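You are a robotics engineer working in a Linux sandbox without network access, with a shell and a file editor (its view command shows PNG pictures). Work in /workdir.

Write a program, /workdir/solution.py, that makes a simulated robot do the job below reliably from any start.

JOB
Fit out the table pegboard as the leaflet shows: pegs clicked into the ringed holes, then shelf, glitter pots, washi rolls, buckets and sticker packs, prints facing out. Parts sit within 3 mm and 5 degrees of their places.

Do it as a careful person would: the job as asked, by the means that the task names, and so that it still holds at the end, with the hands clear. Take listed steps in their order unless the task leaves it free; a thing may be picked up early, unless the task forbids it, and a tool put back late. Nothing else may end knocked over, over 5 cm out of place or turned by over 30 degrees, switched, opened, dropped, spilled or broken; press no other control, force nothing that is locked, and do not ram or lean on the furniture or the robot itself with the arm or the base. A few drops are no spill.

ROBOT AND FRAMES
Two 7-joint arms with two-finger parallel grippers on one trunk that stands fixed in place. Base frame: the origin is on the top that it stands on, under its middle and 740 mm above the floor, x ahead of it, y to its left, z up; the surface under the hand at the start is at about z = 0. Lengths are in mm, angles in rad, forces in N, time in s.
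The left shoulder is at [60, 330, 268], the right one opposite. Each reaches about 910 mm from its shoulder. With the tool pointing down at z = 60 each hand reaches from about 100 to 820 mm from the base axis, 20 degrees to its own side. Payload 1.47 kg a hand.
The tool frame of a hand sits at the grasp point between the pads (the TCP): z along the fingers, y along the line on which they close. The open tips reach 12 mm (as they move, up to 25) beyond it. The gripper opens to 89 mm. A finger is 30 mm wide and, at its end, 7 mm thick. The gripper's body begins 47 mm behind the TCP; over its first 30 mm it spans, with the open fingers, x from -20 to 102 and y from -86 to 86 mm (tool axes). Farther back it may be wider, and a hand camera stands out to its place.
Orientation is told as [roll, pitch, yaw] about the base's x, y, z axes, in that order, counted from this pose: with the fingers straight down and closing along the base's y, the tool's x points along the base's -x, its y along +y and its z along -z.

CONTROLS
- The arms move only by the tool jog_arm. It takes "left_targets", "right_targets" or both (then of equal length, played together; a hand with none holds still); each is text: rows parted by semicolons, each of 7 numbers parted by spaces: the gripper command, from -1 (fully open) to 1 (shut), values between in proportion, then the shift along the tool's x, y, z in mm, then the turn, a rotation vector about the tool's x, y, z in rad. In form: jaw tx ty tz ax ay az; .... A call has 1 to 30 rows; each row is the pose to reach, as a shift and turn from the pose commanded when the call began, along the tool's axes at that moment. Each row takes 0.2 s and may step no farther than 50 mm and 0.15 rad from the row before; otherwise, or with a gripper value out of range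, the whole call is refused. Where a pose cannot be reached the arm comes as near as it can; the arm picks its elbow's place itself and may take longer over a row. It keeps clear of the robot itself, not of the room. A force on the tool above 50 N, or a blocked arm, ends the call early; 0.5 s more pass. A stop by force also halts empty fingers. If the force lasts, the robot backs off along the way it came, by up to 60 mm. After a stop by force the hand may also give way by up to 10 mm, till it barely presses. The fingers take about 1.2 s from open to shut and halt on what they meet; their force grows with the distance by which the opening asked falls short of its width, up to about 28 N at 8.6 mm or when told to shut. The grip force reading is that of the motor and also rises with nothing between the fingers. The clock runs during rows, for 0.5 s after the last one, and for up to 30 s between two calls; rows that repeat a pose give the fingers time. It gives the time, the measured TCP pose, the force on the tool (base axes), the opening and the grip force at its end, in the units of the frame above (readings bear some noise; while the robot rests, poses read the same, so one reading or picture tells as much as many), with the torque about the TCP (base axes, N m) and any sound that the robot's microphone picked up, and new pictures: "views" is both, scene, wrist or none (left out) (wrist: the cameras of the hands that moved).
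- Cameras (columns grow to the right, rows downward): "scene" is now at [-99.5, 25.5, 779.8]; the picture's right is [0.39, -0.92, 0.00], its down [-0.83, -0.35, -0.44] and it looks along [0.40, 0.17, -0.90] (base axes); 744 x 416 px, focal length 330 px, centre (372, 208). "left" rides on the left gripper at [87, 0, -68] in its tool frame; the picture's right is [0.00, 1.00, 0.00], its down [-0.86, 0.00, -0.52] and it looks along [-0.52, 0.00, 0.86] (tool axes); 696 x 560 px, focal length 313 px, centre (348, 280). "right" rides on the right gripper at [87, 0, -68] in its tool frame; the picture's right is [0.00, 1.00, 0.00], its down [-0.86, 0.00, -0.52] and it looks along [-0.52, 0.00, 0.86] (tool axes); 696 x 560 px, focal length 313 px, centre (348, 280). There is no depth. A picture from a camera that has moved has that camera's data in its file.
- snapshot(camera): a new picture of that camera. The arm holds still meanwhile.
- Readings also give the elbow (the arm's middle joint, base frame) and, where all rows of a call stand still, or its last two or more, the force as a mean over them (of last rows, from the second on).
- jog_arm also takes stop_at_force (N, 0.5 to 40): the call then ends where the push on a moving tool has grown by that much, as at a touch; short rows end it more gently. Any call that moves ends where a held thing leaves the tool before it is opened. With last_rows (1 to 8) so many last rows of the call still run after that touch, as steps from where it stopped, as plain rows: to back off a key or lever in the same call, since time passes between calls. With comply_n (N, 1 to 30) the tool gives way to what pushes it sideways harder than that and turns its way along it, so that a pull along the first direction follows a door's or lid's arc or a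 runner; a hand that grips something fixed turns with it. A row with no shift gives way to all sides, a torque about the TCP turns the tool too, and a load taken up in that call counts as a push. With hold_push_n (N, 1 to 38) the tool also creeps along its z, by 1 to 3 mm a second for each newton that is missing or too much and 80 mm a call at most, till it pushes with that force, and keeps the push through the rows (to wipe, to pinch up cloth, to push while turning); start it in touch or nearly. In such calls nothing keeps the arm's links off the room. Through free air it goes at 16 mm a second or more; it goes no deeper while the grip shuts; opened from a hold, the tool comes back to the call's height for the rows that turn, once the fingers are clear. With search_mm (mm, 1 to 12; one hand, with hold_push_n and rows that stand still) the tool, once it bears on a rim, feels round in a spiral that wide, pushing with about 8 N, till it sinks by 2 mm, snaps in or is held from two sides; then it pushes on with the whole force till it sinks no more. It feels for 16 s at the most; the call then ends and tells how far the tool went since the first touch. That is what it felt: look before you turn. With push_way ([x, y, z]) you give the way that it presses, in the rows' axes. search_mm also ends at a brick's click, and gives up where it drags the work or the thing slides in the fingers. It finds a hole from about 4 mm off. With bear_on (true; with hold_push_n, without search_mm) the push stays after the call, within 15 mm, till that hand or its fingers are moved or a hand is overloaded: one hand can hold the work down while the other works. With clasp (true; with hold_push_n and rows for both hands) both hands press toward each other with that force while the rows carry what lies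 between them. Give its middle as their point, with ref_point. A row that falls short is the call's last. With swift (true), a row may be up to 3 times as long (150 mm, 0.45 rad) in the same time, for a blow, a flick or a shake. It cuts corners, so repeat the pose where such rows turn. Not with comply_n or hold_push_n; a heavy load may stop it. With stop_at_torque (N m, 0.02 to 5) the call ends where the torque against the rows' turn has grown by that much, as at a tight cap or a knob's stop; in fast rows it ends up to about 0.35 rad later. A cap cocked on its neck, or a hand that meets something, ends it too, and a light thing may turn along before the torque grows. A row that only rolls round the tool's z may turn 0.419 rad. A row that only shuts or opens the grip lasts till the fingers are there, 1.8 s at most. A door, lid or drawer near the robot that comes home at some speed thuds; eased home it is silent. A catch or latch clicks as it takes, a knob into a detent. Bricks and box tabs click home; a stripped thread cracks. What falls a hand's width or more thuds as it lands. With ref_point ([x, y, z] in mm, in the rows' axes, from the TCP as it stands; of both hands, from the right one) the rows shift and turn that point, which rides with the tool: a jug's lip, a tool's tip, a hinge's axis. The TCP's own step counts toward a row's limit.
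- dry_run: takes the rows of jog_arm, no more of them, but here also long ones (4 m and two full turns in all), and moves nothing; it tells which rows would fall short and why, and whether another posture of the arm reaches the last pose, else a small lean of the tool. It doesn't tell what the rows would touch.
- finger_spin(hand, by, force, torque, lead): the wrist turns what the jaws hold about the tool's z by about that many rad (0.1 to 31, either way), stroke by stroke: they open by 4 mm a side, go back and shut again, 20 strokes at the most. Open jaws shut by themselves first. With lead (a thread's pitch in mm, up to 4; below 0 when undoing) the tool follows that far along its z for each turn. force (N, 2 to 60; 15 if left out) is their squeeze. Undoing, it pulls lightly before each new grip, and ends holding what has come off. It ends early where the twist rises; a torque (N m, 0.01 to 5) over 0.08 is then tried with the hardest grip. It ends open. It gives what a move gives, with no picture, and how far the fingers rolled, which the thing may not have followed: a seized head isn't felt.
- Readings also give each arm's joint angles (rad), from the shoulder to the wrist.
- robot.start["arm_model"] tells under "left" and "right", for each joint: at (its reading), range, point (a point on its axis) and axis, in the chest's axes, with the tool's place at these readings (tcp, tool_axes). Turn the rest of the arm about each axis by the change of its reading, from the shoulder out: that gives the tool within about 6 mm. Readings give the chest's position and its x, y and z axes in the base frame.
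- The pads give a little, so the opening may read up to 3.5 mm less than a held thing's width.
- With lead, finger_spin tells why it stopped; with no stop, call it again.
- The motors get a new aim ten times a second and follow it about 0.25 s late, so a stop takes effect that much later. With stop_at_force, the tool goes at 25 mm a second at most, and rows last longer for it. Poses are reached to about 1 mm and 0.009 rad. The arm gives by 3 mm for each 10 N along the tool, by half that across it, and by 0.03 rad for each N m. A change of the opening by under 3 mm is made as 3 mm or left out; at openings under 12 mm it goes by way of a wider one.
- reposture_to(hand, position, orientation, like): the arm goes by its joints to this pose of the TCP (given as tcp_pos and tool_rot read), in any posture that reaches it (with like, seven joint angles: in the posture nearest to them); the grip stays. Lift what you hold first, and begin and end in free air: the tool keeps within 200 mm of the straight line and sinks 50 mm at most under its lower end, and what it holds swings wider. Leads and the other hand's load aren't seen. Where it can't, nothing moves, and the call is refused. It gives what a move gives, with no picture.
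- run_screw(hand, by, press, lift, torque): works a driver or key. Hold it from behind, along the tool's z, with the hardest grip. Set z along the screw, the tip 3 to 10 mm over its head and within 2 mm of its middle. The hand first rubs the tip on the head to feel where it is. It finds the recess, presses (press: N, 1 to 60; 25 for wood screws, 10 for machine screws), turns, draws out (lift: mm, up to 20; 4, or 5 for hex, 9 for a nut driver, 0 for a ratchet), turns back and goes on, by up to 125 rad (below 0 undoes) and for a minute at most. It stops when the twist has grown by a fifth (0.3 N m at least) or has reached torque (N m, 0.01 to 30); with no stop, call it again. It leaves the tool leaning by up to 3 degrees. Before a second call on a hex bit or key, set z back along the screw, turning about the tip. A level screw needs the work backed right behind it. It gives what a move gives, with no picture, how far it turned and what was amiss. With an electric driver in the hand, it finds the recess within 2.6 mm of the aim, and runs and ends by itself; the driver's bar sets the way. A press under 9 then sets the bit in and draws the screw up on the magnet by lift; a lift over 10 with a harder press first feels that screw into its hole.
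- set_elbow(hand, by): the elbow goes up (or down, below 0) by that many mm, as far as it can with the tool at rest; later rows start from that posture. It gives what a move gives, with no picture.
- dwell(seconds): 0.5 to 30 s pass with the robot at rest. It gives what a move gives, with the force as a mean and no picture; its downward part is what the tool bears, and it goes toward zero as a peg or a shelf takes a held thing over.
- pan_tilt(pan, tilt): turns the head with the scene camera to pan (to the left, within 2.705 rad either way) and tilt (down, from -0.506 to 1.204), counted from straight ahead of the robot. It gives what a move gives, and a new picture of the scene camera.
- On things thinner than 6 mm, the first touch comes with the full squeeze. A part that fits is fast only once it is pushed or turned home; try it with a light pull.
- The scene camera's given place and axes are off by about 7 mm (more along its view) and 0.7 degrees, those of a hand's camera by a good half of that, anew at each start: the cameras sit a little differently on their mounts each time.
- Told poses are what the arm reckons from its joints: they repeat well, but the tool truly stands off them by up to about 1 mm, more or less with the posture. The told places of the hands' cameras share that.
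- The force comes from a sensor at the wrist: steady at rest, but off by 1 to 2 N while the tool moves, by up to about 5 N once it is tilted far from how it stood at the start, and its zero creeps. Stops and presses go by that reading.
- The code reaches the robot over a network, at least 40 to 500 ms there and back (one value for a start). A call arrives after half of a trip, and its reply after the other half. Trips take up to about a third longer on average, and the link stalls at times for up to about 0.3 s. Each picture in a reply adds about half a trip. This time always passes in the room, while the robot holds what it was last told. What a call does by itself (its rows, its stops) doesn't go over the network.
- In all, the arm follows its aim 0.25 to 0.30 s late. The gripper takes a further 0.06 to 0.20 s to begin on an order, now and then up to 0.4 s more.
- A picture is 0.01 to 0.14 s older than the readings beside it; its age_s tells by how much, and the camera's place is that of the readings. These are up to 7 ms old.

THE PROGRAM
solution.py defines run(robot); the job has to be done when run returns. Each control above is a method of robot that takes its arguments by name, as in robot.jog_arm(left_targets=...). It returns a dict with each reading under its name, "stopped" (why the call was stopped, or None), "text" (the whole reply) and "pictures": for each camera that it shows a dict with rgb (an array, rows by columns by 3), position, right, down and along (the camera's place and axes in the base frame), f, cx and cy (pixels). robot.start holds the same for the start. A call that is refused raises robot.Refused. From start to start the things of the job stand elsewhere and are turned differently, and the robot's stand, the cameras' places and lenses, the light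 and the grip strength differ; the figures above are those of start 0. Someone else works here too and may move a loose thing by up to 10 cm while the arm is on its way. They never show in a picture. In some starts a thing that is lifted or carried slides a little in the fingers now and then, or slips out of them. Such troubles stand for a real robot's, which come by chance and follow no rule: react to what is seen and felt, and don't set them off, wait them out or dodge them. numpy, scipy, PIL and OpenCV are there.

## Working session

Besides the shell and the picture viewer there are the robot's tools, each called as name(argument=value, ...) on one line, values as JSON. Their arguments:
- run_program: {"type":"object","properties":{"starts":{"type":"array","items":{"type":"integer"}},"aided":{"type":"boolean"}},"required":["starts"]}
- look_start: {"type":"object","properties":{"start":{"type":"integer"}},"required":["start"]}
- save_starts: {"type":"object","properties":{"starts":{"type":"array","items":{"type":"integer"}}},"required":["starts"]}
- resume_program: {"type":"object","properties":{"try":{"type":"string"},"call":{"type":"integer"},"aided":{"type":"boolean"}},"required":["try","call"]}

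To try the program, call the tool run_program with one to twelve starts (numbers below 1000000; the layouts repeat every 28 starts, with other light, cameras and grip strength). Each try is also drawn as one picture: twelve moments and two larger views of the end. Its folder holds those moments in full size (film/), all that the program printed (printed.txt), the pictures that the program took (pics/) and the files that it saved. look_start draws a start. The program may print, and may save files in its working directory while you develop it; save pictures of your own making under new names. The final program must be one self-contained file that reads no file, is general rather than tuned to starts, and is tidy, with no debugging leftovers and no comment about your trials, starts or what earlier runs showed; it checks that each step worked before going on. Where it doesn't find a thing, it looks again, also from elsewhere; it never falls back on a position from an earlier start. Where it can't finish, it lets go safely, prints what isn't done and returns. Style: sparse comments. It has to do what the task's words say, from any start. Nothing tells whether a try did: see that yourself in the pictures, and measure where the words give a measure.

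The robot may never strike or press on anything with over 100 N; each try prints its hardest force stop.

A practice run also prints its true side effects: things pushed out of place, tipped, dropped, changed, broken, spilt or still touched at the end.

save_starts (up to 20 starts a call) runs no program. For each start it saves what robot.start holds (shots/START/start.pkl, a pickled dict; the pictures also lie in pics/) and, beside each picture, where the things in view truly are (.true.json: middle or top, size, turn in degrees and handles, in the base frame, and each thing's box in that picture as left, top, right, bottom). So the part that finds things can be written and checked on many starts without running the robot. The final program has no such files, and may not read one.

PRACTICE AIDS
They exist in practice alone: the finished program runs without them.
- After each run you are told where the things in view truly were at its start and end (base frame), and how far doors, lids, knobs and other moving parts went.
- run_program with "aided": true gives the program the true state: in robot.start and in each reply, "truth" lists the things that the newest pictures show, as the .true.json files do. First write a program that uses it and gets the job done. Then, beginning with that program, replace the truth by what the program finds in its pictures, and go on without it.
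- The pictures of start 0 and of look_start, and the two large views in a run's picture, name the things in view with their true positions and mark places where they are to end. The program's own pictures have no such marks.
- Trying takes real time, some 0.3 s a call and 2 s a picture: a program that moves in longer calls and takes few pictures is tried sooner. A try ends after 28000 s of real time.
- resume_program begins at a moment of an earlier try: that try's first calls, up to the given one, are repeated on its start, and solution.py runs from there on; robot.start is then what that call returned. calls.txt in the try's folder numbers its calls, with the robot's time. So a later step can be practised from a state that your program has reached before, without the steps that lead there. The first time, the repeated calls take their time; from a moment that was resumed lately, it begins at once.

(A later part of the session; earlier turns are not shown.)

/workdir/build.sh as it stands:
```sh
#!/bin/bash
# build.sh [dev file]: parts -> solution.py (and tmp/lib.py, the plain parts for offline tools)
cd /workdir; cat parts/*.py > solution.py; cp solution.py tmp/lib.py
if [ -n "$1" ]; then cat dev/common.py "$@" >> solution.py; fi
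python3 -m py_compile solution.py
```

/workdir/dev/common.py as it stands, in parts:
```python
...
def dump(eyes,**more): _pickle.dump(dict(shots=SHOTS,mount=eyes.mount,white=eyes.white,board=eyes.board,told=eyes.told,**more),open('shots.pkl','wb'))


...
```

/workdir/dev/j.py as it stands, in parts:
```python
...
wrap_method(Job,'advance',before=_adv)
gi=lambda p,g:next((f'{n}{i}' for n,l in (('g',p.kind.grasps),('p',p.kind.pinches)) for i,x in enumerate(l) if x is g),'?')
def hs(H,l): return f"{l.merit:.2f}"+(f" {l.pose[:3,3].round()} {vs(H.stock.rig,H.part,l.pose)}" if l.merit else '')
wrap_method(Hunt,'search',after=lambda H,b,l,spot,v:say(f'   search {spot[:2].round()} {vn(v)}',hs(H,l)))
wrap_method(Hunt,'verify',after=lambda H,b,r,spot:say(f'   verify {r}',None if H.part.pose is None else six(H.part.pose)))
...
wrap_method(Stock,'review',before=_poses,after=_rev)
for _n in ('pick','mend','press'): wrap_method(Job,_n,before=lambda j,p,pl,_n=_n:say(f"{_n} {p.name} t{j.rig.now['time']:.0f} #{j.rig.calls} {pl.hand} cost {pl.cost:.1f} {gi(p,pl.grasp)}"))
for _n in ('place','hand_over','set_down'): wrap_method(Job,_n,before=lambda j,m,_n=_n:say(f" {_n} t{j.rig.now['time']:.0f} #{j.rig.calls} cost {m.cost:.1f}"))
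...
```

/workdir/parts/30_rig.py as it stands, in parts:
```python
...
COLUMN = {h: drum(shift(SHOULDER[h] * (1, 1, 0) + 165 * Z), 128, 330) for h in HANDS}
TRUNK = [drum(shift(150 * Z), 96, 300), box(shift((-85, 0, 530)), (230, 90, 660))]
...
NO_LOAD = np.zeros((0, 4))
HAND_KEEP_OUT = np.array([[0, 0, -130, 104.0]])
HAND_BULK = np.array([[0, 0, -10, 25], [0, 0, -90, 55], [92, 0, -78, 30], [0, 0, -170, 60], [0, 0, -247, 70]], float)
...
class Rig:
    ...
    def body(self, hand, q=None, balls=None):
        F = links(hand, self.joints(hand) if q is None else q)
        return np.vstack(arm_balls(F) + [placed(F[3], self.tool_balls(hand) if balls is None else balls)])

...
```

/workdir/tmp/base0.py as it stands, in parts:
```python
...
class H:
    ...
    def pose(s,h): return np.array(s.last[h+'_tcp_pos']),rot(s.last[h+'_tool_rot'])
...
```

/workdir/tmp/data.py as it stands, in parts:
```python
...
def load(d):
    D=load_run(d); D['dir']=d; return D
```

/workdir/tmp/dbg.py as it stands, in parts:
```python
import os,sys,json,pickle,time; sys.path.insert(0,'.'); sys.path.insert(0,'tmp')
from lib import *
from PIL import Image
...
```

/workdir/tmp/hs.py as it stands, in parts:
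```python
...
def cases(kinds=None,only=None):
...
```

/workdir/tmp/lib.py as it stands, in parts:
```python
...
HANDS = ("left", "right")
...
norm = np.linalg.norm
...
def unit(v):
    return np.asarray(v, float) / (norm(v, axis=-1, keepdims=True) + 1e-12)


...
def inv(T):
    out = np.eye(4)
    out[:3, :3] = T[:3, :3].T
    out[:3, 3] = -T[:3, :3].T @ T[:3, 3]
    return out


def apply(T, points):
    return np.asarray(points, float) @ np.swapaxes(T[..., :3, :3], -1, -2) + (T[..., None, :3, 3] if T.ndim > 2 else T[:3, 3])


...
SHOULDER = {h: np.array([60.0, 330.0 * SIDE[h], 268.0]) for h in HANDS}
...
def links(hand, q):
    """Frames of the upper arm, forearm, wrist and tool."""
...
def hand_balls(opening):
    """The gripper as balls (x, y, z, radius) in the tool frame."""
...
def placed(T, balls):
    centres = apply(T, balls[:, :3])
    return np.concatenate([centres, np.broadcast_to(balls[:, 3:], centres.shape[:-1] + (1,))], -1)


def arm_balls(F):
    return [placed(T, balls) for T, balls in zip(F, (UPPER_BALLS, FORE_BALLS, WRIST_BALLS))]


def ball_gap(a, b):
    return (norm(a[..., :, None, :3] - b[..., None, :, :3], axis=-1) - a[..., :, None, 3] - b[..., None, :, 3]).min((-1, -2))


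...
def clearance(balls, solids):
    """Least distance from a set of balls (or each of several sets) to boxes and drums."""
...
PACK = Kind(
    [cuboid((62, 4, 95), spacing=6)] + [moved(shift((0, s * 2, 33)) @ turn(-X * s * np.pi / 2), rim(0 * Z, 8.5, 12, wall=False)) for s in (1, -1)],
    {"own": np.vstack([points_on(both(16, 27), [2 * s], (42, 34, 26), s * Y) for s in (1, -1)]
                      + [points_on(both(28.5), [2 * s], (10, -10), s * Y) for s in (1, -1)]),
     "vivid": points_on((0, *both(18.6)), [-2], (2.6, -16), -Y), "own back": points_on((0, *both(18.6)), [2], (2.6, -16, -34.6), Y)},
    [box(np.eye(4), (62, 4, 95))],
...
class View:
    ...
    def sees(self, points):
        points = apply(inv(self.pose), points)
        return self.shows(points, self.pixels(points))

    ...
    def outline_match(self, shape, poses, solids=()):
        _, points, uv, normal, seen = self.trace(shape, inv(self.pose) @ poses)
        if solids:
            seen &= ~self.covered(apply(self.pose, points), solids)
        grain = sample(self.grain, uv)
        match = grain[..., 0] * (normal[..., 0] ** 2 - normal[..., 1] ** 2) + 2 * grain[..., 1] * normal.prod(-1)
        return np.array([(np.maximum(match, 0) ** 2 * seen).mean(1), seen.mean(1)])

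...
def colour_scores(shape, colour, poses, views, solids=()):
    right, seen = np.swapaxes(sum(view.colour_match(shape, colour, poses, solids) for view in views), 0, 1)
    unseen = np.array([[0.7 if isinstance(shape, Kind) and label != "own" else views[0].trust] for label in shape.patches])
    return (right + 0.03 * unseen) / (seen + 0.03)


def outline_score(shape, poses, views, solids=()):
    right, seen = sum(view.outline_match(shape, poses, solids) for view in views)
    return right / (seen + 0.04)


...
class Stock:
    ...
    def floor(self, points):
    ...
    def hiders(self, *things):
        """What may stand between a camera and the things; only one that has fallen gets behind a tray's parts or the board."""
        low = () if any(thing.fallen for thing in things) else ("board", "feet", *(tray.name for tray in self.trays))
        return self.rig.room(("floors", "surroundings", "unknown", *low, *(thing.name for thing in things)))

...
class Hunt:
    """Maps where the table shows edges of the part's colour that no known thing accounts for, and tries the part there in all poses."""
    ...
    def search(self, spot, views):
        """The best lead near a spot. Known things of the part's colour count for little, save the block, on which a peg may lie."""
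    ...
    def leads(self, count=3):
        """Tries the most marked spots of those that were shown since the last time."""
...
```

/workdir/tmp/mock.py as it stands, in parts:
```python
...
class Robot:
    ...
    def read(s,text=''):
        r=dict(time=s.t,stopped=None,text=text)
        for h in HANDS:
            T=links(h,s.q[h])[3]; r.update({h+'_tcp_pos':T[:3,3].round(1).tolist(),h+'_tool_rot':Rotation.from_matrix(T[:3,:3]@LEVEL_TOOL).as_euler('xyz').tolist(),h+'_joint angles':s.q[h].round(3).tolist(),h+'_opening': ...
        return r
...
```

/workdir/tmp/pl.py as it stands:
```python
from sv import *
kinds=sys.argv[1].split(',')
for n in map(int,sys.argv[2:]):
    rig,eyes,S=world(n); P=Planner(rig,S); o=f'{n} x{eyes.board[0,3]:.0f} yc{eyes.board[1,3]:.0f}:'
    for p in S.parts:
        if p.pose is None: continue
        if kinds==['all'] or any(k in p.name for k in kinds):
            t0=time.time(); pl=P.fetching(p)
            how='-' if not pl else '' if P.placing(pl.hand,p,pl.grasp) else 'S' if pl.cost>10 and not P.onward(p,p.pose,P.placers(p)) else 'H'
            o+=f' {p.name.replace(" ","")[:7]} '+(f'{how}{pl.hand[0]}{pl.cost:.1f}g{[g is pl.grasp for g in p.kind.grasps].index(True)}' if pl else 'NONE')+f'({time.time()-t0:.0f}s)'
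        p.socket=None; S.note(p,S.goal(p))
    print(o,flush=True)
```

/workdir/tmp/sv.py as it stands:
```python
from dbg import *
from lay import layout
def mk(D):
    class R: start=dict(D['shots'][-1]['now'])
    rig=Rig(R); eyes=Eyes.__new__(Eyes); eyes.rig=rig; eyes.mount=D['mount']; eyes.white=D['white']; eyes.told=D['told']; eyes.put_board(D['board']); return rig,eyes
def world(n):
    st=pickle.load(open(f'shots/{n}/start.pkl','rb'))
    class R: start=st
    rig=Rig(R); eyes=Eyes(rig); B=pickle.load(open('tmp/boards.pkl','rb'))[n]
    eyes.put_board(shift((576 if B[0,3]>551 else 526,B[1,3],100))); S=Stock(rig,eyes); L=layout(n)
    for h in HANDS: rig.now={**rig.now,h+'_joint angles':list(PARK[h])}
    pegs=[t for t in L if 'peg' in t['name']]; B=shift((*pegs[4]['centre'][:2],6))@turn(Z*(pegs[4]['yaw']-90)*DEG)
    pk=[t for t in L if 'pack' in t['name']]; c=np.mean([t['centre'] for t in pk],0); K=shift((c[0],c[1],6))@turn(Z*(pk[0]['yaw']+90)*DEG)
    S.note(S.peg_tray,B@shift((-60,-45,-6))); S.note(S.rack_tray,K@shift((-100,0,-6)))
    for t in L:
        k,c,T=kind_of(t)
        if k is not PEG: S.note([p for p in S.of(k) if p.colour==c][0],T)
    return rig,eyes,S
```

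```bash
cd /workdir && python - <<'EOF'
s=open('tmp/pl.py').read()
s=s.replace("g{[g is pl.grasp for g in p.kind.grasps].index(True)}","{gi(p,pl.grasp)}")
s=s.replace("kinds=sys","gi=lambda p,g:next((f'{n}{i}' for n,l in (('g',p.kind.grasps),('p',p.kind.pinches)) for i,x in enumerate(l) if x is g),'?')\nif os.environ.get('KO'): HAND_KEEP_OUT[0,3]=float(os.environ['KO'])\nkinds=sys")
s=s.replace("+f'({time.time()-t0:.0f}s)'","+(f'[{min(norm(p.pose[:2,3]-SHOULDER[h][:2]) for h in HANDS):.0f}]' if not pl or pl.cost>7 else '')+f'({time.time()-t0:.0f}s)'")
open('tmp/pl.py','w').write('import os\n'+s)
EOF
export OMP_NUM_THREADS=1 && (timeout 570 python tmp/pl.py roll,pot,bucket,shelf,pack 0 2 4 6 8 10 12 14 16 18 20 22 24 26 > tmp/o1.txt 2>&1 & timeout 570 python tmp/pl.py roll,pot,bucket,shelf,pack 1 3 5 7 9 11 13 15 17 19 21 23 25 27 > tmp/o2.txt 2>&1; wait); sed 's/([0-9]*s)//g' tmp/o1.txt tmp/o2.txt
```

```text
0 x576 yc130: shelf Hl0.7g6 goldpot l2.9g3 pinkpot l2.9g0 bluepot l2.9g2 blackro Hr8.7p6[119] pinkrol l4.6g3 tealrol l4.2g1 tealbuc l4.7g9 redbuck r6.7g15 starpac r3.3g1 dotpack r3.4g4
2 x576 yc-70: shelf Hr1.5g2 goldpot l3.8g3 pinkpot l3.0g0 bluepot l3.7g3 blackro l4.8g2 pinkrol l4.8g3 tealbuc l8.8g19[326] redbuck r5.0g12 starpac r3.1g0 dotpack r3.4g4
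4 x576 yc-170: shelf Hr1.4g2 goldpot l3.6g3 pinkpot r3.2g0 bluepot r3.3g3 blackro r5.9g1 pinkrol r11.1g4[123] tealrol r6.4g1 tealbuc Hr6.9g47 redbuck l5.5g27 starpac r2.5g2 dotpack r3.1g4
6 x576 yc-70: shelf Hr1.6g7 goldpot l3.1g3 pinkpot l3.5g1 bluepot l3.1g0 blackro l4.7g1 pinkrol l3.2g2 tealrol l8.5g3[132] tealbuc r11.2g25[333] redbuck r8.1g0[326] starpac r3.2g0 dotpack r3.4g4
8 x576 yc230: shelf Hl3.9g0 goldpot l4.0g0 pinkpot l2.7g3 bluepot l2.6g0 blackro l4.9g3 pinkrol l6.6g3 tealrol r4.8g2 tealbuc l6.8g39 redbuck l3.5g9 starpac l3.0g2 dotpack l3.9g4
10 x576 yc230: shelf Hl0.8g13 goldpot l3.1g0 pinkpot l2.5g0 bluepot l2.9g3 blackro l5.5g3 pinkrol l7.2g4[338] tealrol r4.9g2 tealbuc r4.2g21 redbuck l3.1g3 starpac l3.0g2 dotpack l3.9g4
12 x576 yc130: shelf Hl4.4g8 goldpot l3.0g3 pinkpot l2.9g0 bluepot l5.4g0 blackro l7.6g3[174] pinkrol l4.9g3 tealrol l3.5g3 tealbuc r5.7g21 redbuck l3.9g6 starpac r3.3g1 dotpack r3.4g4
14 x576 yc80: shelf Hr4.1g9 goldpot l3.5g3 pinkpot l3.1g0 bluepot l3.1g3 blackro l6.3g4 pinkrol l3.9g4 tealrol Hr9.0p6[98] tealbuc l7.2g39[316] redbuck l6.7g5 starpac r3.3g3 dotpack r3.3g4
16 x576 yc130: shelf Hl1.2g6 goldpot l3.5g3 pinkpot l3.4g0 bluepot l2.9g0 blackro l9.2g3[135] pinkrol l4.4g3 tealrol l4.5g4 tealbuc r11.7g7[403] redbuck l4.4g15 starpac r3.3g1 dotpack r3.5g9
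18 x526 yc-120: shelf Hr2.7g1 goldpot l3.2g3 pinkpot l4.0g0 bluepot l3.4g0 blackro l5.9g4 pinkrol r9.3g1[148] tealbuc r9.3g21[291] redbuck r7.9g6[257] starpac r2.5g0 dotpack r3.0g4
20 x576 yc-170: shelf Hr2.8g1 goldpot r3.2g3 pinkpot r3.3g2 bluepot l3.0g0 blackro r6.5g3 pinkrol r10.5g4[142] tealrol r7.6g3[164] tealbuc r8.8g21[309] redbuck l5.8g27 starpac r2.5g0 dotpack r2.9g0
22 x526 yc380: shelf Hl0.7g6 goldpot l2.6g2 pinkpot l2.4g0 bluepot l2.5g0 blackro Hl8.8p6[120] pinkrol l7.2g4[202] tealrol l6.2g4 tealbuc l7.6g39[377] redbuck r6.1g3 starpac l2.9g2 dotpack l3.6g4
24 x526 yc380: shelf Hl0.8g17 goldpot l2.6g2 pinkpot l2.3g0 bluepot l2.5g0 blackro Hl9.6p6[121] pinkrol l4.7g4 tealrol l10.1g2[202] tealbuc r9.8g7[380] redbuck l7.1g33[259] starpac l2.9g2 dotpack l3.3g4
26 x576 yc30: shelf Hr1.6g3 goldpot l3.2g3 pinkpot l3.9g0 bluepot l2.6g2 blackro l6.1g4 pinkrol l3.9g2 tealrol l2.8g1 tealbuc Hr6.8g33 redbuck l3.2g15 starpac r2.9g3 dotpack r3.9g4
1 x576 yc130: shelf Hl4.2g7 goldpot l5.4g2 pinkpot l2.9g0 bluepot l3.0g1 blackro r12.3g2[155] pinkrol l4.7g3 tealrol l4.1g1 tealbuc l9.3g19[282] redbuck l5.2g27 starpac r3.3g1 dotpack r3.4g4
3 x576 yc130: shelf Hr5.1g5 goldpot l4.1g3 pinkpot l3.6g3 bluepot l3.4g0 blackro l8.5g3[145] pinkrol r8.6g1[303] tealrol l3.8g3 tealbuc r3.3g15 redbuck r5.2g24 starpac l3.6g2 dotpack r4.6g12
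5 x576 yc130: shelf Hl3.0g5 goldpot l3.1g3 pinkpot l4.2g0 bluepot l2.8g0 blackro r7.9g2[227] pinkrol l6.3g3 tealrol l4.4g1 tealbuc r3.6g9 redbuck l5.8g3 starpac r3.3g1 dotpack r3.4g4
7 x526 yc-120: shelf Hr2.9g5 goldpot r3.3g3 pinkpot r3.2g0 bluepot l3.0g0 blackro r7.7g1[166] pinkrol Sr11.9p7[133] tealbuc r10.3g21[277] redbuck l5.6g27 starpac r2.5g0 dotpack r3.0g4
9 x576 yc330: shelf Hl1.1g6 goldpot l2.5g2 pinkpot l2.5g0 bluepot l2.7g3 blackro l3.5g1 pinkrol l6.4g3 tealrol l5.6g4 tealbuc r3.4g3 redbuck l3.8g3 starpac l2.8g2 dotpack l3.1g4
11 x576 yc230: shelf Hl2.8g9 goldpot l2.7g3 pinkpot l2.6g2 bluepot l3.0g3 blackro l5.3g3 pinkrol l6.5g3 tealrol r4.6g2 tealbuc r4.2g21 redbuck r5.1g15 starpac l3.0g2 dotpack l3.9g4
13 x576 yc230: shelf Hl3.5g8 goldpot l3.5g2 pinkpot l2.8g0 bluepot l3.0g2 blackro l9.7g6[328] pinkrol l6.2g3 tealrol r4.9g2 tealbuc l7.7g39[351] redbuck l3.7g21 starpac l3.0g2 dotpack l3.2g2
15 x576 yc230: shelf Hl2.1g7 goldpot l3.3g3 pinkpot l2.7g0 bluepot l2.7g3 blackro l5.1g3 pinkrol l6.4g3 tealrol l5.4g3 tealbuc r5.5g15 redbuck r3.5g3 starpac l3.0g2 dotpack l3.9g4
17 x576 yc330: shelf Hl1.3g17 goldpot l2.3g2 pinkpot l3.8g2 bluepot l2.6g0 blackro l6.8g3 pinkrol l4.4g3 tealrol l6.6g2 tealbuc l12.4g37[440] redbuck r3.0g9 starpac l2.8g2 dotpack l3.1g4
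19 x526 yc380: shelf Hl1.8g17 goldpot l2.4g0 pinkpot l2.3g0 bluepot l2.5g0 blackro l7.7g3[190] pinkrol l5.8g4 tealrol l12.9g3[124] tealbuc r10.2g19[397] redbuck l7.8g33[246] starpac l3.0g0 dotpack l4.5g12
21 x576 yc30: shelf Hl5.1g4 goldpot l4.1g3 pinkpot l3.8g0 bluepot l3.2g0 blackro l5.0g4 pinkrol l4.7g1 tealrol l2.8g1 tealbuc l6.5g1 redbuck r6.8g33 starpac r3.0g0 dotpack r3.3g4
23 x576 yc330: shelf Hl1.9g16 goldpot l3.0g2 pinkpot l2.4g0 bluepot l2.8g0 blackro l4.6g3 pinkrol l8.1g3[156] tealrol l6.5g4 tealbuc r3.9g21 redbuck r6.3g21 starpac l2.8g2 dotpack l4.0g9
25 x526 yc130: shelf Hl3.0g5 goldpot l3.9g0 pinkpot l2.9g0 bluepot l3.1g0 blackro r5.4g3 pinkrol l6.2g3 tealrol l5.7g2 tealbuc l9.6g25[268] redbuck Hr3.4g39 starpac r3.2g1 dotpack r3.3g4
27 x576 yc-70: shelf Hr1.6g0 goldpot r3.2g2 pinkpot l3.0g0 bluepot l3.6g3 blackro Hr8.7p6[104] pinkrol l2.9g2 tealrol r11.2g3[176] tealbuc r4.6g3 redbuck Hl4.1g37 starpac r3.1g0 dotpack r3.4g4
```

```bash
cd /workdir && export OMP_NUM_THREADS=1 && (KO=1 timeout 570 python tmp/pl.py roll 0 7 14 22 24 27 4 19 20 > tmp/o1.txt 2>&1 & cat > tmp/ko.py <<'EOF'
from dbg import *
import glob,re
# closest approach of tool point z=-130 to own column among all logged shots
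out=[]
for d in sorted(glob.glob('runs/02[2-7]_start*')):
    try: L=open(d+'/log.txt').read()
    except: continue
    out.append((d,len(L)))
print(out[:2]); print(open(out[-1][0]+'/log.txt').read()[20000:21500])
EOF
timeout 100 python tmp/ko.py; wait); sed 's/([0-9]*s)//g' tmp/o1.txt; cat dev/common.py
```

```text
[('runs/022_start0', 41705), ('runs/022_start2', 77029)]
{'left_targets': 1} t=387.8 [] l:[415.0, 56.9, 148.7] F[-0.4, 0.3, 0.0] w28.6 q[0.532, -0.127, 0.101, 2.546, 0.398, 0.417, 2.403]
#135 jog_arm {'left_targets': 30} t=394.9 [] l:[385.3, 46.9, 118.0] F[0.0, -0.1, -0.1] w28.6 q[0.799, -0.101, -0.087, 2.63, -0.302, 0.298, -0.419]
#136 jog_arm {'left_targets': 21} t=400.0 [] l:[384.7, 39.1, 98.0] F[-0.1, -0.4, 0.1] w28.6 q[0.848, -0.028, -0.168, 2.635, -0.759, 0.18, -2.122]
#137 dwell {'seconds': 0.5} t=401.3 [] 
#138 snapshot {'camera': 'left'} t=None ['taken'] 
#139 jog_arm {'left_targets': 5} t=403.8 [] l:[353.7, -35.6, 98.7] F[-0.3, -0.3, 0.2] w28.6 q[0.942, 0.068, -0.052, 2.492, -0.763, 0.284, -1.932]
#140 dwell {'seconds': 0.5} t=405.2 [] 
#141 dwell {'seconds': 0.5} t=406.5 [] 
#142 snapshot {'camera': 'left'} t=None ['taken'] 
#143 jog_arm {'left_targets': 5} t=409.1 [] l:[385.2, 39.8, 97.8] F[-0.4, -0.4, 0.1] w28.6 q[0.822, -0.028, -0.145, 2.635, -0.757, 0.176, -2.124]
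>>>   confirm v27l,28l True L0.72 moved [-0.8 -0.   0. ] est-true [-0.1 -0.8 -0. ] yaw 68 tilt 90
#144 jog_arm {'left_targets': 8, 'stop_at_force': 6.0} t=413.9 [] l:[410.4, 27.4, 34.1] F[0.0, -0.5, 0.4] w28.6 q[0.874, 0.274, -0.278, 2.459, -1.21, 0.023, -1.702]
#145 jog_arm {'left_targets': 2, 'stop_at_force': 6.0} t=415.2 [] l:[411.3, 28.1, 29.9] F[-0.2, -0.7, 0.0] w28.6 q[0.89, 0.293, -0.298, 2.449, -1.248, 0.01, -1.662]
#146 jog_arm {'left_targets': 3} t=417.3 [] l:[411.2, 28.1, 30.0] F[-0.2, -0.3, 0.2] w11.9 q[0.887, 0.293, -0.3, 2.449, -1.253, 0.005, 
0 x576 yc130: blackro r10.5g1[119] pinkrol l4.6g3 tealrol l4.2g1
7 x526 yc-120: blackro r6.7g1 pinkrol r11.3g4[133]
14 x576 yc80: blackro l6.3g4 pinkrol l3.9g4 tealrol r12.1g3[98]
22 x526 yc380: blackro l9.3g4[120] pinkrol l8.1g2[202] tealrol l6.2g4
24 x526 yc380: blackro l9.2g4[121] pinkrol l4.7g4 tealrol l10.1g2[202]
27 x576 yc-70: blackro r9.6g4[104] pinkrol l2.9g2 tealrol r10.4g3[176]
4 x576 yc-170: blackro r5.9g1 pinkrol r8.5g2[123] tealrol r6.4g1
19 x526 yc380: blackro l7.7g3[190] pinkrol l5.8g4 tealrol l9.9g4[124]
20 x576 yc-170: blackro r6.5g3 pinkrol r9.3g2[142] tealrol r7.6g3[164]

# ================= dev helpers
import time as _time, pickle as _pickle
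np.set_printoptions(suppress=True, precision=2, linewidth=170)
def truth(rig, name, near=None):
    ts = [t for t in rig.truths if name in t['name']]
    return ts if near is None else min(ts, key=lambda t: norm(np.array(t['centre']) - near))
LOG=open('log.txt','w')
_call = Rig.call
def _logged(self, control, **a):
    try:
        r = _call(self, control, **a)
    except Trouble as e:
        LOG.write(f'!! {e} {a}\n'); raise
    if 'truth' in r and r['truth']:
        self.truths = r['truth']['things'] if isinstance(r['truth'], dict) else r['truth']
    self.calls = getattr(self, 'calls', 0) + 1
    notes=[l for l in r.get('text','').split('\n') if not l.startswith(('time','left_','right_','chest','head pan','truth','left joints','right joints')) and l.strip()]
    LOG.write(f"#{self.calls} {control} { {k:(v if 'targets' not in k else v.count(';')+1) for k,v in a.items()} } t={r.get('time')} {notes} "+' '.join(f"{h[0]}:{r[h+'_tcp_pos']} F{r[h+'_contact_force']} w{r[h+'_opening']} q{r[h+'_joint angles']}" for h in HANDS if 'time' in r and (h==a.get('hand') or h+'_targets' in a))+'\n'); LOG.flush()
    h = a.get('hand') or ('left' if 'left_targets' in a else 'right' if 'right_targets' in a else None)
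    if h and VERBOSE and 'time' in r:
        extra = {k: v for k, v in r.items() if k not in self.robot.start and k not in ('truth', 'pictures') and 'allow a turn' not in k}
        dq = np.round(abs(self.joints(h) - a['like']).max(), 2) if 'like' in a else ''
        print(f"   #{self.calls} {r['time']:.0f}s {control[:4]} {h[0]} {r[h+'_tcp_pos']} F{r[h+'_contact_force']} w{r[h+'_opening']} g{r[h+'_grasp_force']} {dq} {r['stopped'] or ''} {extra or ''}")
    return r
Rig.call = _logged
VERBOSE = True
SHOTS=[]
_view=Eyes.view
def _kept(self,camera,picture=None):
    v=_view(self,camera,picture); r=self.rig
    v.n=len(SHOTS)
    SHOTS.append(dict(camera=camera,told=v.told,f=v.f,centre=v.centre,now={k:x for k,x in r.now.items() if k not in('pictures','truth','text')},truth=getattr(r,'truths',None),call=getattr(r,'calls',0),tag=TAG[0]))
    return v
TAG=['']
Eyes.view=_kept
def dump(eyes,**more): _pickle.dump(dict(shots=SHOTS,mount=eyes.mount,white=eyes.white,board=eyes.board,told=eyes.told,**more),open('shots.pkl','wb'))


_expect=Rig.expect
def _exp(self,hand,T):
    try: _expect(self,hand,T)
    except Trouble as e:
        print('   !!',e,np.round(gap(self.tool(hand),T),3),'call',self.calls)
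        raise
Rig.expect=_exp
Rig.calls=0
```

```bash
cd /workdir && export OMP_NUM_THREADS=1 && cat > tmp/ko.py <<'EOF'
from dbg import *
import glob,re
out=[]
for d in sorted(glob.glob('runs/02[2-7]_start*')):
    try: L=open(d+'/log.txt').read().split('\n')
    except: continue
    for l in L:
        for m in re.finditer(r'([lr]):\[[^\]]*\] F\[[^\]]*\] w([\d.]+) q(\[[^\]]*\])',l):
            h='left' if m[1]=='l' else 'right'; q=np.array(eval(m[3])); T=links(h,q)[3]
            c=clearance(placed(T,HAND_KEEP_OUT),[COLUMN[h]])
            if c<8:
                P=apply(T,np.array([[0,0,z] for z in (0,-50,-90,-130,-170,-210)]+[[92,0,-78]])); 
                out.append((round(float(c),1),d[5:],l.split()[0],h[0],norm(P[:,:2]-SHOULDER[h][:2],axis=1).round(),P[3,2].round(),l[l.index(' t='):l.index('] ',l.index(' t='))][:120]))
out.sort(key=lambda o:o[0]); seen={}
for o in out:
    k=(o[1],int(o[2][1:])//15)
    if k in seen: continue
    seen[k]=1; print(*o)
EOF
timeout 300 python tmp/ko.py | head -40
```

```text
-26.5 027_start141 #624 r [177. 158. 147. 141. 141. 147. 183.] 181.0  t=1441.4 [
-22.5 024_start68 #536 l [152. 146. 144. 145. 149. 155. 142.] 205.0  t=1245.5 ['stops so far: 3, the hardest at 51 N'
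-18.3 026_start119 #175 r [135. 140. 145. 150. 155. 160. 209.] 168.0  t=425.9 [
-18.1 024_start75 #792 l [129. 137. 143. 150. 157. 164. 220.] 156.0  t=1710.6 [
-18.1 024_start75 #795 l [129. 137. 143. 150. 157. 164. 220.] 210.0  t=1715.6 [
-16.4 027_start147 #643 r [134. 140. 146. 152. 158. 164. 215.] 210.0  t=2090.9 [
-13.6 026_start133 #436 l [156. 155. 155. 154. 154. 154. 106.] 245.0  t=960.2 [
-12.9 022_start2 #432 r [139. 145. 150. 155. 161. 166. 112.] 160.0  t=909.7 [
-12.5 022_start2 #436 r [139. 145. 150. 155. 161. 167. 112.] 211.0  t=916.2 [
-11.4 024_start60 #602 r [161. 159. 157. 157. 156. 156. 168.] 229.0  t=1312.9 [
-11.3 027_start158 #261 r [138. 145. 151. 157. 163. 169. 102.] 172.0  t=640.1 [
-10.9 025_start98 #1199 r [108. 127. 142. 157. 173. 188. 218.] 164.0  t=3310.3 ['hardest press of base, trunk or arm so far: 53 N', 'stops so far: 1'
-10.6 026_start119 #180 r [141. 147. 152. 157. 163. 169. 220.] 235.0  t=433.0 [
-9.3 024_start75 #737 l [130. 139. 148. 159. 170. 182. 206.] 153.0  t=1633.8 [
-9.2 025_start98 #1200 r [109. 128. 143. 159. 174. 190. 219.] 203.0  t=3311.7 ['hardest press of base, trunk or arm so far: 53 N', 'stops so far: 1'
-8.8 024_start75 #759 l [130. 140. 149. 159. 171. 183. 119.] 159.0  t=1666.8 ["left hand out of reach, approached as far as the arm can: row 7 (row 7: the arm would meet the robot's body;
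-7.2 026_start133 #418 l [160. 159. 160. 161. 163. 166. 177.] 198.0  t=934.5 ["left hand out of reach, approached as far as the arm can: row 1 (row 1: the arm would meet the robot's body; 
-6.9 023_start46 #377 r [139. 147. 154. 161. 168. 176. 233.] 156.0  t=758.8 [
-6.7 024_start60 #565 r [127. 139. 150. 161. 174. 187. 108.] 164.0  t=1219.5 [
-6.6 024_start56 #485 r [124. 137. 149. 161. 175. 188. 103.] 203.0  t=1050.4 [
-6.6 027_start144 #486 r [128. 139. 150. 161. 174. 186. 213.] 165.0  t=1114.5 [
-6.3 024_start63 #574 r [140. 148. 155. 162. 169. 176. 235.] 211.0  t=1348.3 [
-5.0 026_start133 #422 l [160. 160. 161. 163. 166. 170. 172.] 235.0  t=940.2 [
-1.3 027_start155 #471 l [168. 164. 164. 167. 172. 179. 170.] 209.0  t=1182.3 [
-1.2 026_start119 #405 r [216. 191. 176. 167. 165. 170. 104.] 137.0  t=915.5 [
0.5 027_start155 #549 l [169. 168. 168. 169. 170. 172. 161.] 232.0  t=1303.8 [
1.0 027_start155 #480 l [169. 166. 166. 169. 174. 182. 172.] 208.0  t=1195.2 [
1.0 027_start155 #513 l [169. 166. 166. 169. 174. 180. 161.] 216.0  t=1247.1 ["left hand out of reach, approached as far as the arm can: row 1 (row 1: the arm would meet the robot's body;
1.2 027_start158 #251 r [148. 156. 162. 169. 176. 183. 107.] 229.0  t=625.9 [
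1.4 027_start155 #538 l [169. 168. 168. 169. 171. 174. 161.] 232.0  t=1287.2 [
2.4 024_start63 #527 r [139. 149. 159. 170. 182. 194. 121.] 171.0  t=1236.0 [
2.4 025_start89 #399 l [171. 170. 170. 170. 172. 174. 190.] 234.0  t=1466.0 ["left hand out of reach, approached as far as the arm can: row 4 (row 4: the arm would meet the robot's body;
2.5 023_start46 #349 r [152. 159. 164. 171. 177. 183. 232.] 216.0  t=704.3 ["right hand out of reach, approached as far as the arm can: row 1 (row 1: the arm would meet the robot's body;
3.1 023_start46 #344 r [153. 160. 165. 171. 177. 183. 233.] 178.0  t=699.3 [
3.4 024_start63 #563 r [148. 157. 164. 171. 179. 186. 246.] 229.0  t=1330.6 [
3.9 024_start63 #524 r [139. 150. 161. 172. 184. 196. 121.] 159.0  t=1230.9 [
4.7 027_start144 #473 r [138. 150. 161. 173. 185. 197. 229.] 216.0  t=1095.4 [
4.8 026_start126 #291 l [156. 161. 167. 173. 180. 187. 218.] 160.0  t=726.0 [
5.9 027_start155 #501 l [173. 171. 172. 174. 178. 184. 137.] 213.0  t=1229.0 [
6.0 023_start46 #373 r [150. 159. 167. 174. 182. 189. 246.] 227.0  t=752.6 [
```

```bash
cd /workdir && export OMP_NUM_THREADS=1 && cat > tmp/ko.py <<'EOF'
from dbg import *
import glob,re
out=[]
for d in sorted(glob.glob('runs/02[2-7]_start*')):
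    try: L=open(d+'/log.txt').read().split('\n')
    except: continue
    for l in L:
        for m in re.finditer(r'([lr]):\[[^\]]*\] F\[[^\]]*\] w([\d.]+) q(\[[^\]]*\])',l):
            h='left' if m[1]=='l' else 'right'; q=np.array(eval(m[3])); F=links(h,q); T=F[3]; w=float(m[2])
            c=clearance(placed(T,HAND_KEEP_OUT),[COLUMN[h]]); ref="robot's body" in l
            if c<0 or ref:
                col=apply(inv(T),np.r_[SHOULDER[h][:2],apply(T,-70*Z)[2]]); up,fo,wr=arm_balls(F); tb=placed(T,hand_balls(w))
                out.append((not ref,round(float(c),1),d[5:],l.split()[0],h[0],'w%.0f'%w,'col',col.round(),'hand %.0f'%clearance(tb,[COLUMN[h]]),'wrist %.0f'%clearance(wr,[COLUMN[h]]),'fore %.0f'%clearance(fo[2:],[COLUMN[h]]),'wr-up %.0f'%ball_gap(wr,up),'hand-up %.0f'%ball_gap(tb,up),'trunk %.0f'%clearance(np.vstack([up,fo,wr,tb]),TRUNK),q.round(2)[[1,3,4,5]], re.findall(r"row \d+: ([^'\"]*robot's body[^\"]*)",l)[0][35:120] if ref else ''))
out.sort(key=lambda o:o[:2]); seen={}
for o in out:
    k=(o[0],o[2],int(o[3][1:])//15)
    if k in seen: continue
    seen[k]=1; print(*o[1:])
EOF
timeout 300 python tmp/ko.py | head -60
```

```text
-18.3 026_start119 #176 r w56 col [-80. 116. -53.] hand 16 wrist 42 fore 200 wr-up 70 hand-up 128 trunk 200 [-0.04  2.81 -2.85 -0.53] ; short by 6.0 mm and 0.0 rad)
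-9.3 024_start75 #738 l w56 col [ -74. -119.  -37.] hand 14 wrist 57 fore 102 wr-up 86 hand-up 130 trunk 129 [-0.7   2.76  2.57 -0.69] ; short by 7.0 mm and 0.0 rad)
-8.8 024_start75 #759 l w56 col [ 73. 119. -37.] hand 15 wrist 58 fore 103 wr-up 86 hand-up 127 trunk 129 [-0.67  2.75  2.61 -0.7 ] ; short by 9.0 mm and 0.0 rad)
-7.2 026_start133 #418 l w70 col [   7. -159.  -69.] hand 15 wrist 49 fore 84 wr-up 74 hand-up 118 trunk 200 [-0.44  2.78 -2.98 -0.6 ] ; short by 9.0 mm and 0.0 rad)
-1.6 026_start119 #185 r w53 col [ 70. 134. -41.] hand 22 wrist 63 fore 105 wr-up 89 hand-up 101 trunk 95 [-0.42  2.69 -3.01 -0.86] ; short by 6.0 mm and 0.087 rad)
0.9 027_start155 #546 l w70 col [  61. -157.  -71.] hand 29 wrist 56 fore 84 wr-up 78 hand-up 118 trunk 151 [ 0.6   2.78  2.74 -0.66] ; short by 12.0 mm and 0.0 rad)
1.0 027_start155 #481 l w70 col [  26. -164.  -69.] hand 22 wrist 62 fore 200 wr-up 85 hand-up 112 trunk 200 [ 0.83  2.74  2.74 -0.75] ; short by 6.0 mm and 0.035 rad)
1.0 027_start155 #513 l w70 col [  48. -159.  -68.] hand 25 wrist 61 fore 200 wr-up 84 hand-up 110 trunk 200 [ 0.79  2.74  2.77 -0.76] ; short by 5.0 mm and 0.087 rad)
2.4 025_start89 #399 l w70 col [  5. 169. -70.] hand 25 wrist 58 fore 93 wr-up 84 hand-up 109 trunk 200 [-0.53  2.73 -2.92 -0.74] ; short by 8.0 mm and 0.0 rad)
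2.5 023_start46 #349 r w44 col [-104. -122.  -47.] hand 41 wrist 64 fore 95 wr-up 87 hand-up 111 trunk 200 [-0.52  2.73 -2.73 -0.8 ] ; short by 19.0 mm and 0.0 rad)
6.0 027_start155 #527 l w70 col [ 82. 154. -83.] hand 39 wrist 64 fore 200 wr-up 86 hand-up 115 trunk 200 [ 0.86  2.73  2.79 -0.75] ; short by 2.0 mm and 0.052 rad)
6.7 027_start152 #256 l w70 col [ 48. 151. -40.] hand 19 wrist 74 fore 127 wr-up 102 hand-up 139 trunk 200 [-0.82  2.68  2.62 -0.7 ] ; short by 5.0 mm and 0.0 rad)
7.7 027_start155 #497 l w70 col [ 50. 166. -68.] hand 31 wrist 67 fore 200 wr-up 85 hand-up 110 trunk 200 [ 1.03  2.78  2.45 -0.87] ; short by 9.0 mm and 0.0 rad)
200.0 026_start115 #391 l w12 col [-292.  -83. -371.] hand 200 wrist 200 fore 126 wr-up 208 hand-up 294 trunk 200 [-0.2   2.6  -1.91  1.21] ; short by 0.0 mm and 0.0 rad)
200.0 027_start155 #465 l w70 col [  53. -119.  103.] hand 58 wrist 200 fore 200 wr-up 186 hand-up 75 trunk 57 [ 1.21  2.3  -0.44  2.37] ; short by 9.0 mm and 0.017 rad)
-26.5 027_start141 #624 r w70 col [ -42. -140. -111.] hand 19 wrist 29 fore 79 wr-up 61 hand-up 115 trunk 200 [-0.49  2.86 -2.77 -0.58] 
-22.5 024_start68 #536 l w42 col [ 37. 140. -76.] hand 12 wrist 37 fore 63 wr-up 64 hand-up 101 trunk 200 [-0.1   2.87 -2.53 -0.81] 
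-18.3 026_start119 #175 r w56 col [-80. 116. -53.] hand 16 wrist 42 fore 200 wr-up 70 hand-up 128 trunk 200 [-0.04  2.81 -2.85 -0.53] 
-18.1 024_start75 #792 l w56 col [-110.  -83.  -47.] hand 22 wrist 44 fore 74 wr-up 72 hand-up 131 trunk 35 [-0.48  2.84  2.52 -0.59] 
-18.1 024_start75 #795 l w44 col [-109.  -84.  -47.] hand 22 wrist 44 fore 73 wr-up 72 hand-up 100 trunk 36 [-0.61  2.82  2.63 -0.83] 
-16.4 027_start147 #643 r w44 col [ -93. -107.  -50.] hand 24 wrist 45 fore 81 wr-up 73 hand-up 108 trunk 200 [-0.18  2.78  2.88 -0.73] 
-13.6 026_start133 #436 l w70 col [115. 104. -71.] hand 20 wrist 38 fore 70 wr-up 72 hand-up 99 trunk 200 [-0.56  2.81 -2.68 -0.84] 
-12.9 022_start2 #432 r w56 col [  93. -112.  -51.] hand 24 wrist 48 fore 200 wr-up 75 hand-up 136 trunk 200 [ 0.03  2.79 -2.91 -0.5 ] 
-12.5 022_start2 #436 r w44 col [  94. -112.  -52.] hand 24 wrist 49 fore 83 wr-up 75 hand-up 110 trunk 200 [-0.18  2.78 -2.86 -0.72] 
-11.4 024_start60 #602 r w55 col [ 27. 156. -75.] hand 20 wrist 40 fore 64 wr-up 69 hand-up 98 trunk 200 [ 0.39  2.84 -2.57 -0.81] 
-11.3 027_start158 #261 r w44 col [ 107. -100.  -48.] hand 15 wrist 50 fore 79 wr-up 75 hand-up 125 trunk 200 [-0.49  2.81  2.6  -0.64] 
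-10.9 025_start98 #1199 r w44 col [-113.   51.  -20.] hand 13 wrist 59 fore 109 wr-up 90 hand-up 123 trunk 51 [ 0.57  2.73  2.63 -0.78] 
-10.6 026_start119 #180 r w53 col [-93. 115. -51.] hand 27 wrist 51 fore 85 wr-up 79 hand-up 99 trunk 200 [-0.33  2.76 -2.75 -0.86] 
-9.3 024_start75 #737 l w56 col [ -74. -119.  -37.] hand 14 wrist 57 fore 102 wr-up 86 hand-up 130 trunk 129 [-0.7   2.76  2.57 -0.69] 
-9.2 025_start98 #1200 r w44 col [-115.   50.  -18.] hand 14 wrist 61 fore 106 wr-up 88 hand-up 105 trunk 54 [ 0.54  2.71  2.74 -0.91] 
-8.7 024_start75 #761 l w56 col [ 74. 119. -37.] hand 15 wrist 58 fore 103 wr-up 86 hand-up 127 trunk 129 [-0.67  2.75  2.61 -0.7 ] 
-7.2 026_start133 #419 l w70 col [   7. -159.  -69.] hand 15 wrist 49 fore 84 wr-up 74 hand-up 118 trunk 200 [-0.44  2.78 -2.98 -0.6 ] 
-6.9 023_start46 #377 r w56 col [-124.  -81.  -44.] hand 31 wrist 56 fore 200 wr-up 81 hand-up 138 trunk 200 [ 0.39  2.78 -2.66 -0.57] 
-6.7 024_start60 #565 r w42 col [ 89. 107. -31.] hand 20 wrist 61 fore 200 wr-up 89 hand-up 127 trunk 200 [ 0.6   2.73 -2.69 -0.71] 
-6.6 024_start56 #485 r w44 col [  92. -101.  -28.] hand 17 wrist 61 fore 105 wr-up 89 hand-up 107 trunk 45 [ 0.59  2.71  2.78 -0.85] 
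-6.6 027_start144 #486 r w42 col [ -88. -108.  -32.] hand 24 wrist 61 fore 200 wr-up 88 hand-up 124 trunk 111 [-0.69  2.74 -2.58 -0.75] 
-6.3 024_start63 #574 r w44 col [-129.  -75.  -44.] hand 30 wrist 56 fore 83 wr-up 81 hand-up 106 trunk 200 [ 0.6   2.78 -2.6  -0.85] 
-5.0 026_start133 #422 l w70 col [  18. -159.  -65.] hand 16 wrist 53 fore 89 wr-up 81 hand-up 103 trunk 200 [-0.58  2.75 -2.89 -0.77] 
-1.3 027_start155 #471 l w70 col [  26. -162.  -70.] hand 20 wrist 59 fore 200 wr-up 84 hand-up 113 trunk 200 [ 0.65  2.73  2.96 -0.7 ] 
-1.2 026_start119 #405 r w16 col [ 164.  -43. -139.] hand 17 wrist 52 fore 200 wr-up 90 hand-up 151 trunk 200 [-1.32  2.75  2.54 -0.56] 
```

```bash
cd /workdir && export OMP_NUM_THREADS=1 && sed -i 's/HAND_KEEP_OUT = np.array(\[\[0, 0, -130, 104.0\]\])/HAND_KEEP_OUT = np.array([[0, 0, -130, 90.0]])/' parts/30_rig.py && ./build.sh && (timeout 570 python tmp/pl.py roll 0 7 14 22 24 > tmp/o1.txt 2>&1 & timeout 570 python tmp/pl.py roll 27 4 19 20 6 16 > tmp/o2.txt 2>&1; wait); cat tmp/o1.txt tmp/o2.txt
```

```text
0 x576 yc130: blackro r12.2g4[119](0s) pinkrol l4.6g3(1s) tealrol l4.2g1(1s)
7 x526 yc-120: blackro r7.0g1[166](1s) pinkrol r12.1g4[133](0s)
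14 x576 yc80: blackro l6.3g4(0s) pinkrol l3.9g4(0s) tealrol Hr9.0p6[98](1s)
22 x526 yc380: blackro l10.4g4[120](0s) pinkrol l8.1g2[202](1s) tealrol l6.2g4(1s)
24 x526 yc380: blackro l10.2g4[121](0s) pinkrol l4.7g4(0s) tealrol l10.1g2[202](1s)
27 x576 yc-70: blackro r11.4g3[104](0s) pinkrol l2.9g2(0s) tealrol r10.5g3[176](1s)
4 x576 yc-170: blackro r5.9g1(1s) pinkrol r9.7g4[123](1s) tealrol r6.4g1(1s)
19 x526 yc380: blackro l7.7g3[190](1s) pinkrol l5.8g4(0s) tealrol l11.6g4[124](0s)
20 x576 yc-170: blackro r6.5g3(1s) pinkrol r10.2g2[142](0s) tealrol r7.6g3[164](1s)
6 x576 yc-70: blackro l4.7g1(1s) pinkrol l3.2g2(0s) tealrol l8.5g3[132](0s)
16 x576 yc130: blackro l9.2g3[135](1s) pinkrol l4.4g3(0s) tealrol l4.5g4(0s)
```

```bash
cd /workdir && export OMP_NUM_THREADS=1 && cat > tmp/pk.py <<'EOF'
from hs import *
half=int(sys.argv[1]); rows=[]
for n,(tag,job,p,views,c,t) in enumerate(cases(['pack'])):
    if n%2!=half: continue
    S=job.stock; H=Hunt(S,p,views); H.random=R=np.random.default_rng(1); hid=S.hiders(p)
    spot=c.copy(); spot[2]=S.floor(spot[None])[0]+8
    got=[]; _m=S.matches
    def m(*a):
        for x in _m(*a): got.append(x); yield x
    S.matches=m
    H.search(spot,views); H.dismissed.append(spot); H.leads(2)
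    for likely,seen,T in got:
        d=norm(T[:3,3]-c)
        if likely<.45 or 7<d<45: continue
        V=[v for v in views if v.sees(T[None,:3,3])[0]]
        if not V: continue
        FV=[v for v in S.first_views if v.sees(T[None,:3,3])[0] and norm((v.pose-T)[:3,3])<560]
        rows.append(dict(tag=tag,T=T,d=d,L=likely,seen=seen,out=[outline_score(PACK,T[None],[v],hid)[0] for v in V],vis=[v.outline_match(PACK,T[None],hid)[1,0] for v in V],face=[T[:3,1]@unit(v.pose[:3,3]-T[:3,3]) for v in V],
          col=colour_scores(PACK,p.colour,T[None],V,hid).ravel(),stale=outline_score(PACK,T[None],FV,hid)[0] if FV else -1,colour=p.colour))
pickle.dump(rows,open(f'tmp/pk{half}.pkl','wb'))
EOF
(timeout 570 python tmp/pk.py 0 & timeout 570 python tmp/pk.py 1; wait); cat > tmp/pk2.py <<'EOF'
import pickle,numpy as np
np.set_printoptions(suppress=True,precision=2,linewidth=200)
rows=sum([pickle.load(open(f'tmp/pk{h}.pkl','rb')) for h in (0,1)],[])
best={}
for r in rows:
    k=(r['tag'],r['d']<7)
    if k not in best or r['L']>best[k]['L']: best[k]=r
for k,r in sorted(best.items(),key=lambda kv:(kv[0][1],kv[1]['L'])):
    print('T' if k[1] else '-',r['tag'][:22].ljust(22),'L%.2f'%r['L'],'out',np.array(r['out']),'vis',np.array(r['vis']),'face',np.array(r['face']),'col',r['col'],'st %.2f'%r['stale'],'ny %.2f z%.0f'%(r['T'][2,1],r['T'][2,3]))
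EOF
python tmp/pk2.py
```

```text
- 119 star pack v54      L0.45 out [0.32 0.29] vis [0.48 0.3 ] face [-0.22 -0.12] col [0.67 0.7  0.7 ] st 0.27 ny -0.20 z55
- 144 star pack v113     L0.49 out [0.6  0.16] vis [0.39 0.63] face [ 0.01 -0.23] col [0.72 0.7  0.7 ] st 0.11 ny -0.18 z54
- 113 dot pack v92       L0.64 out [0.47] vis [0.67] face [0.72] col [0.96 0.7  0.99] st 0.10 ny -0.10 z37
- 133 star pack v143     L0.66 out [0.56 0.46] vis [0.45 0.45] face [0.97 0.72] col [0.78 0.7  0.99] st 0.16 ny 0.99 z-6
- 150 star pack v177     L0.66 out [0.54] vis [0.36] face [0.45] col [0.82 0.7  0.91] st 0.04 ny 0.49 z46
- 155 star pack v90      L0.73 out [0.34 0.69] vis [0.17 0.56] face [ 0.   -0.64] col [0.95 0.94 0.7 ] st 0.20 ny 0.31 z60
- 118 dot pack v153      L0.75 out [0.   0.82] vis [0.15 0.7 ] face [0.53 0.1 ] col [0.89 0.7  0.96] st 0.00 ny 0.93 z32
T 161 star pack v83      L0.64 out [0.58 0.59] vis [0.67 0.43] face [-0.25  0.09] col [0.74 0.62 0.7 ] st 0.00 ny -0.09 z29
T 144 star pack v113     L0.65 out [0.58 0.38] vis [0.48 0.58] face [-1.   -0.74] col [0.95 1.   0.7 ] st 0.14 ny -1.00 z16
T 133 star pack v143     L0.66 out [0.47 0.5 ] vis [0.56 0.68] face [0.53 0.35] col [0.97 0.7  1.  ] st 0.20 ny 0.49 z51
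T 119 star pack v54      L0.75 out [0.64 0.58] vis [0.67 0.61] face [0.88 0.66] col [0.98 0.7  1.  ] st 0.11 ny 0.87 z36
T 150 star pack v177     L0.77 out [0.72 0.61] vis [0.7 0.7] face [-0.92 -0.52] col [0.97 1.   0.7 ] st 0.01 ny -0.97 z9
T 118 dot pack v153      L0.83 out [0.79 0.72] vis [0.54 0.44] face [-0.94 -0.77] col [0.98 0.99 0.7 ] st 0.09 ny -0.99 z22
T 141 star pack v107     L0.84 out [0.8  0.78] vis [0.53 0.7 ] face [-0.95 -0.67] col [0.94 1.   0.7 ] st 0.00 ny -1.00 z1
T 145 dot pack v136      L0.85 out [0.81 0.78] vis [0.62 0.7 ] face [-0.94 -0.56] col [0.98 1.   0.7 ] st 0.05 ny -0.96 z13
T 121 star pack v66      L0.85 out [0.85 0.82] vis [0.48 0.7 ] face [1.   0.72] col [0.89 0.7  1.  ] st 0.00 ny 1.00 z1
T 158 dot pack v76       L0.85 out [0.84 0.78] vis [0.58 0.68] face [0.96 0.52] col [0.98 0.7  1.  ] st 0.02 ny 0.99 z10
T 126 star pack v120     L0.86 out [0.85 0.79] vis [0.7 0.7] face [-0.9  -0.83] col [0.98 1.   0.7 ] st 0.01 ny -1.00 z2
T 126 star pack v130     L0.86 out [0.86 0.79] vis [0.48 0.7 ] face [-0.99 -0.79] col [0.98 1.   0.7 ] st 0.00 ny -1.00 z2
T 165 star pack v161     L0.88 out [0.85 0.84] vis [0.58 0.58] face [-0.96 -0.85] col [0.98 1.   0.7 ] st 0.00 ny -1.00 z-0
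```

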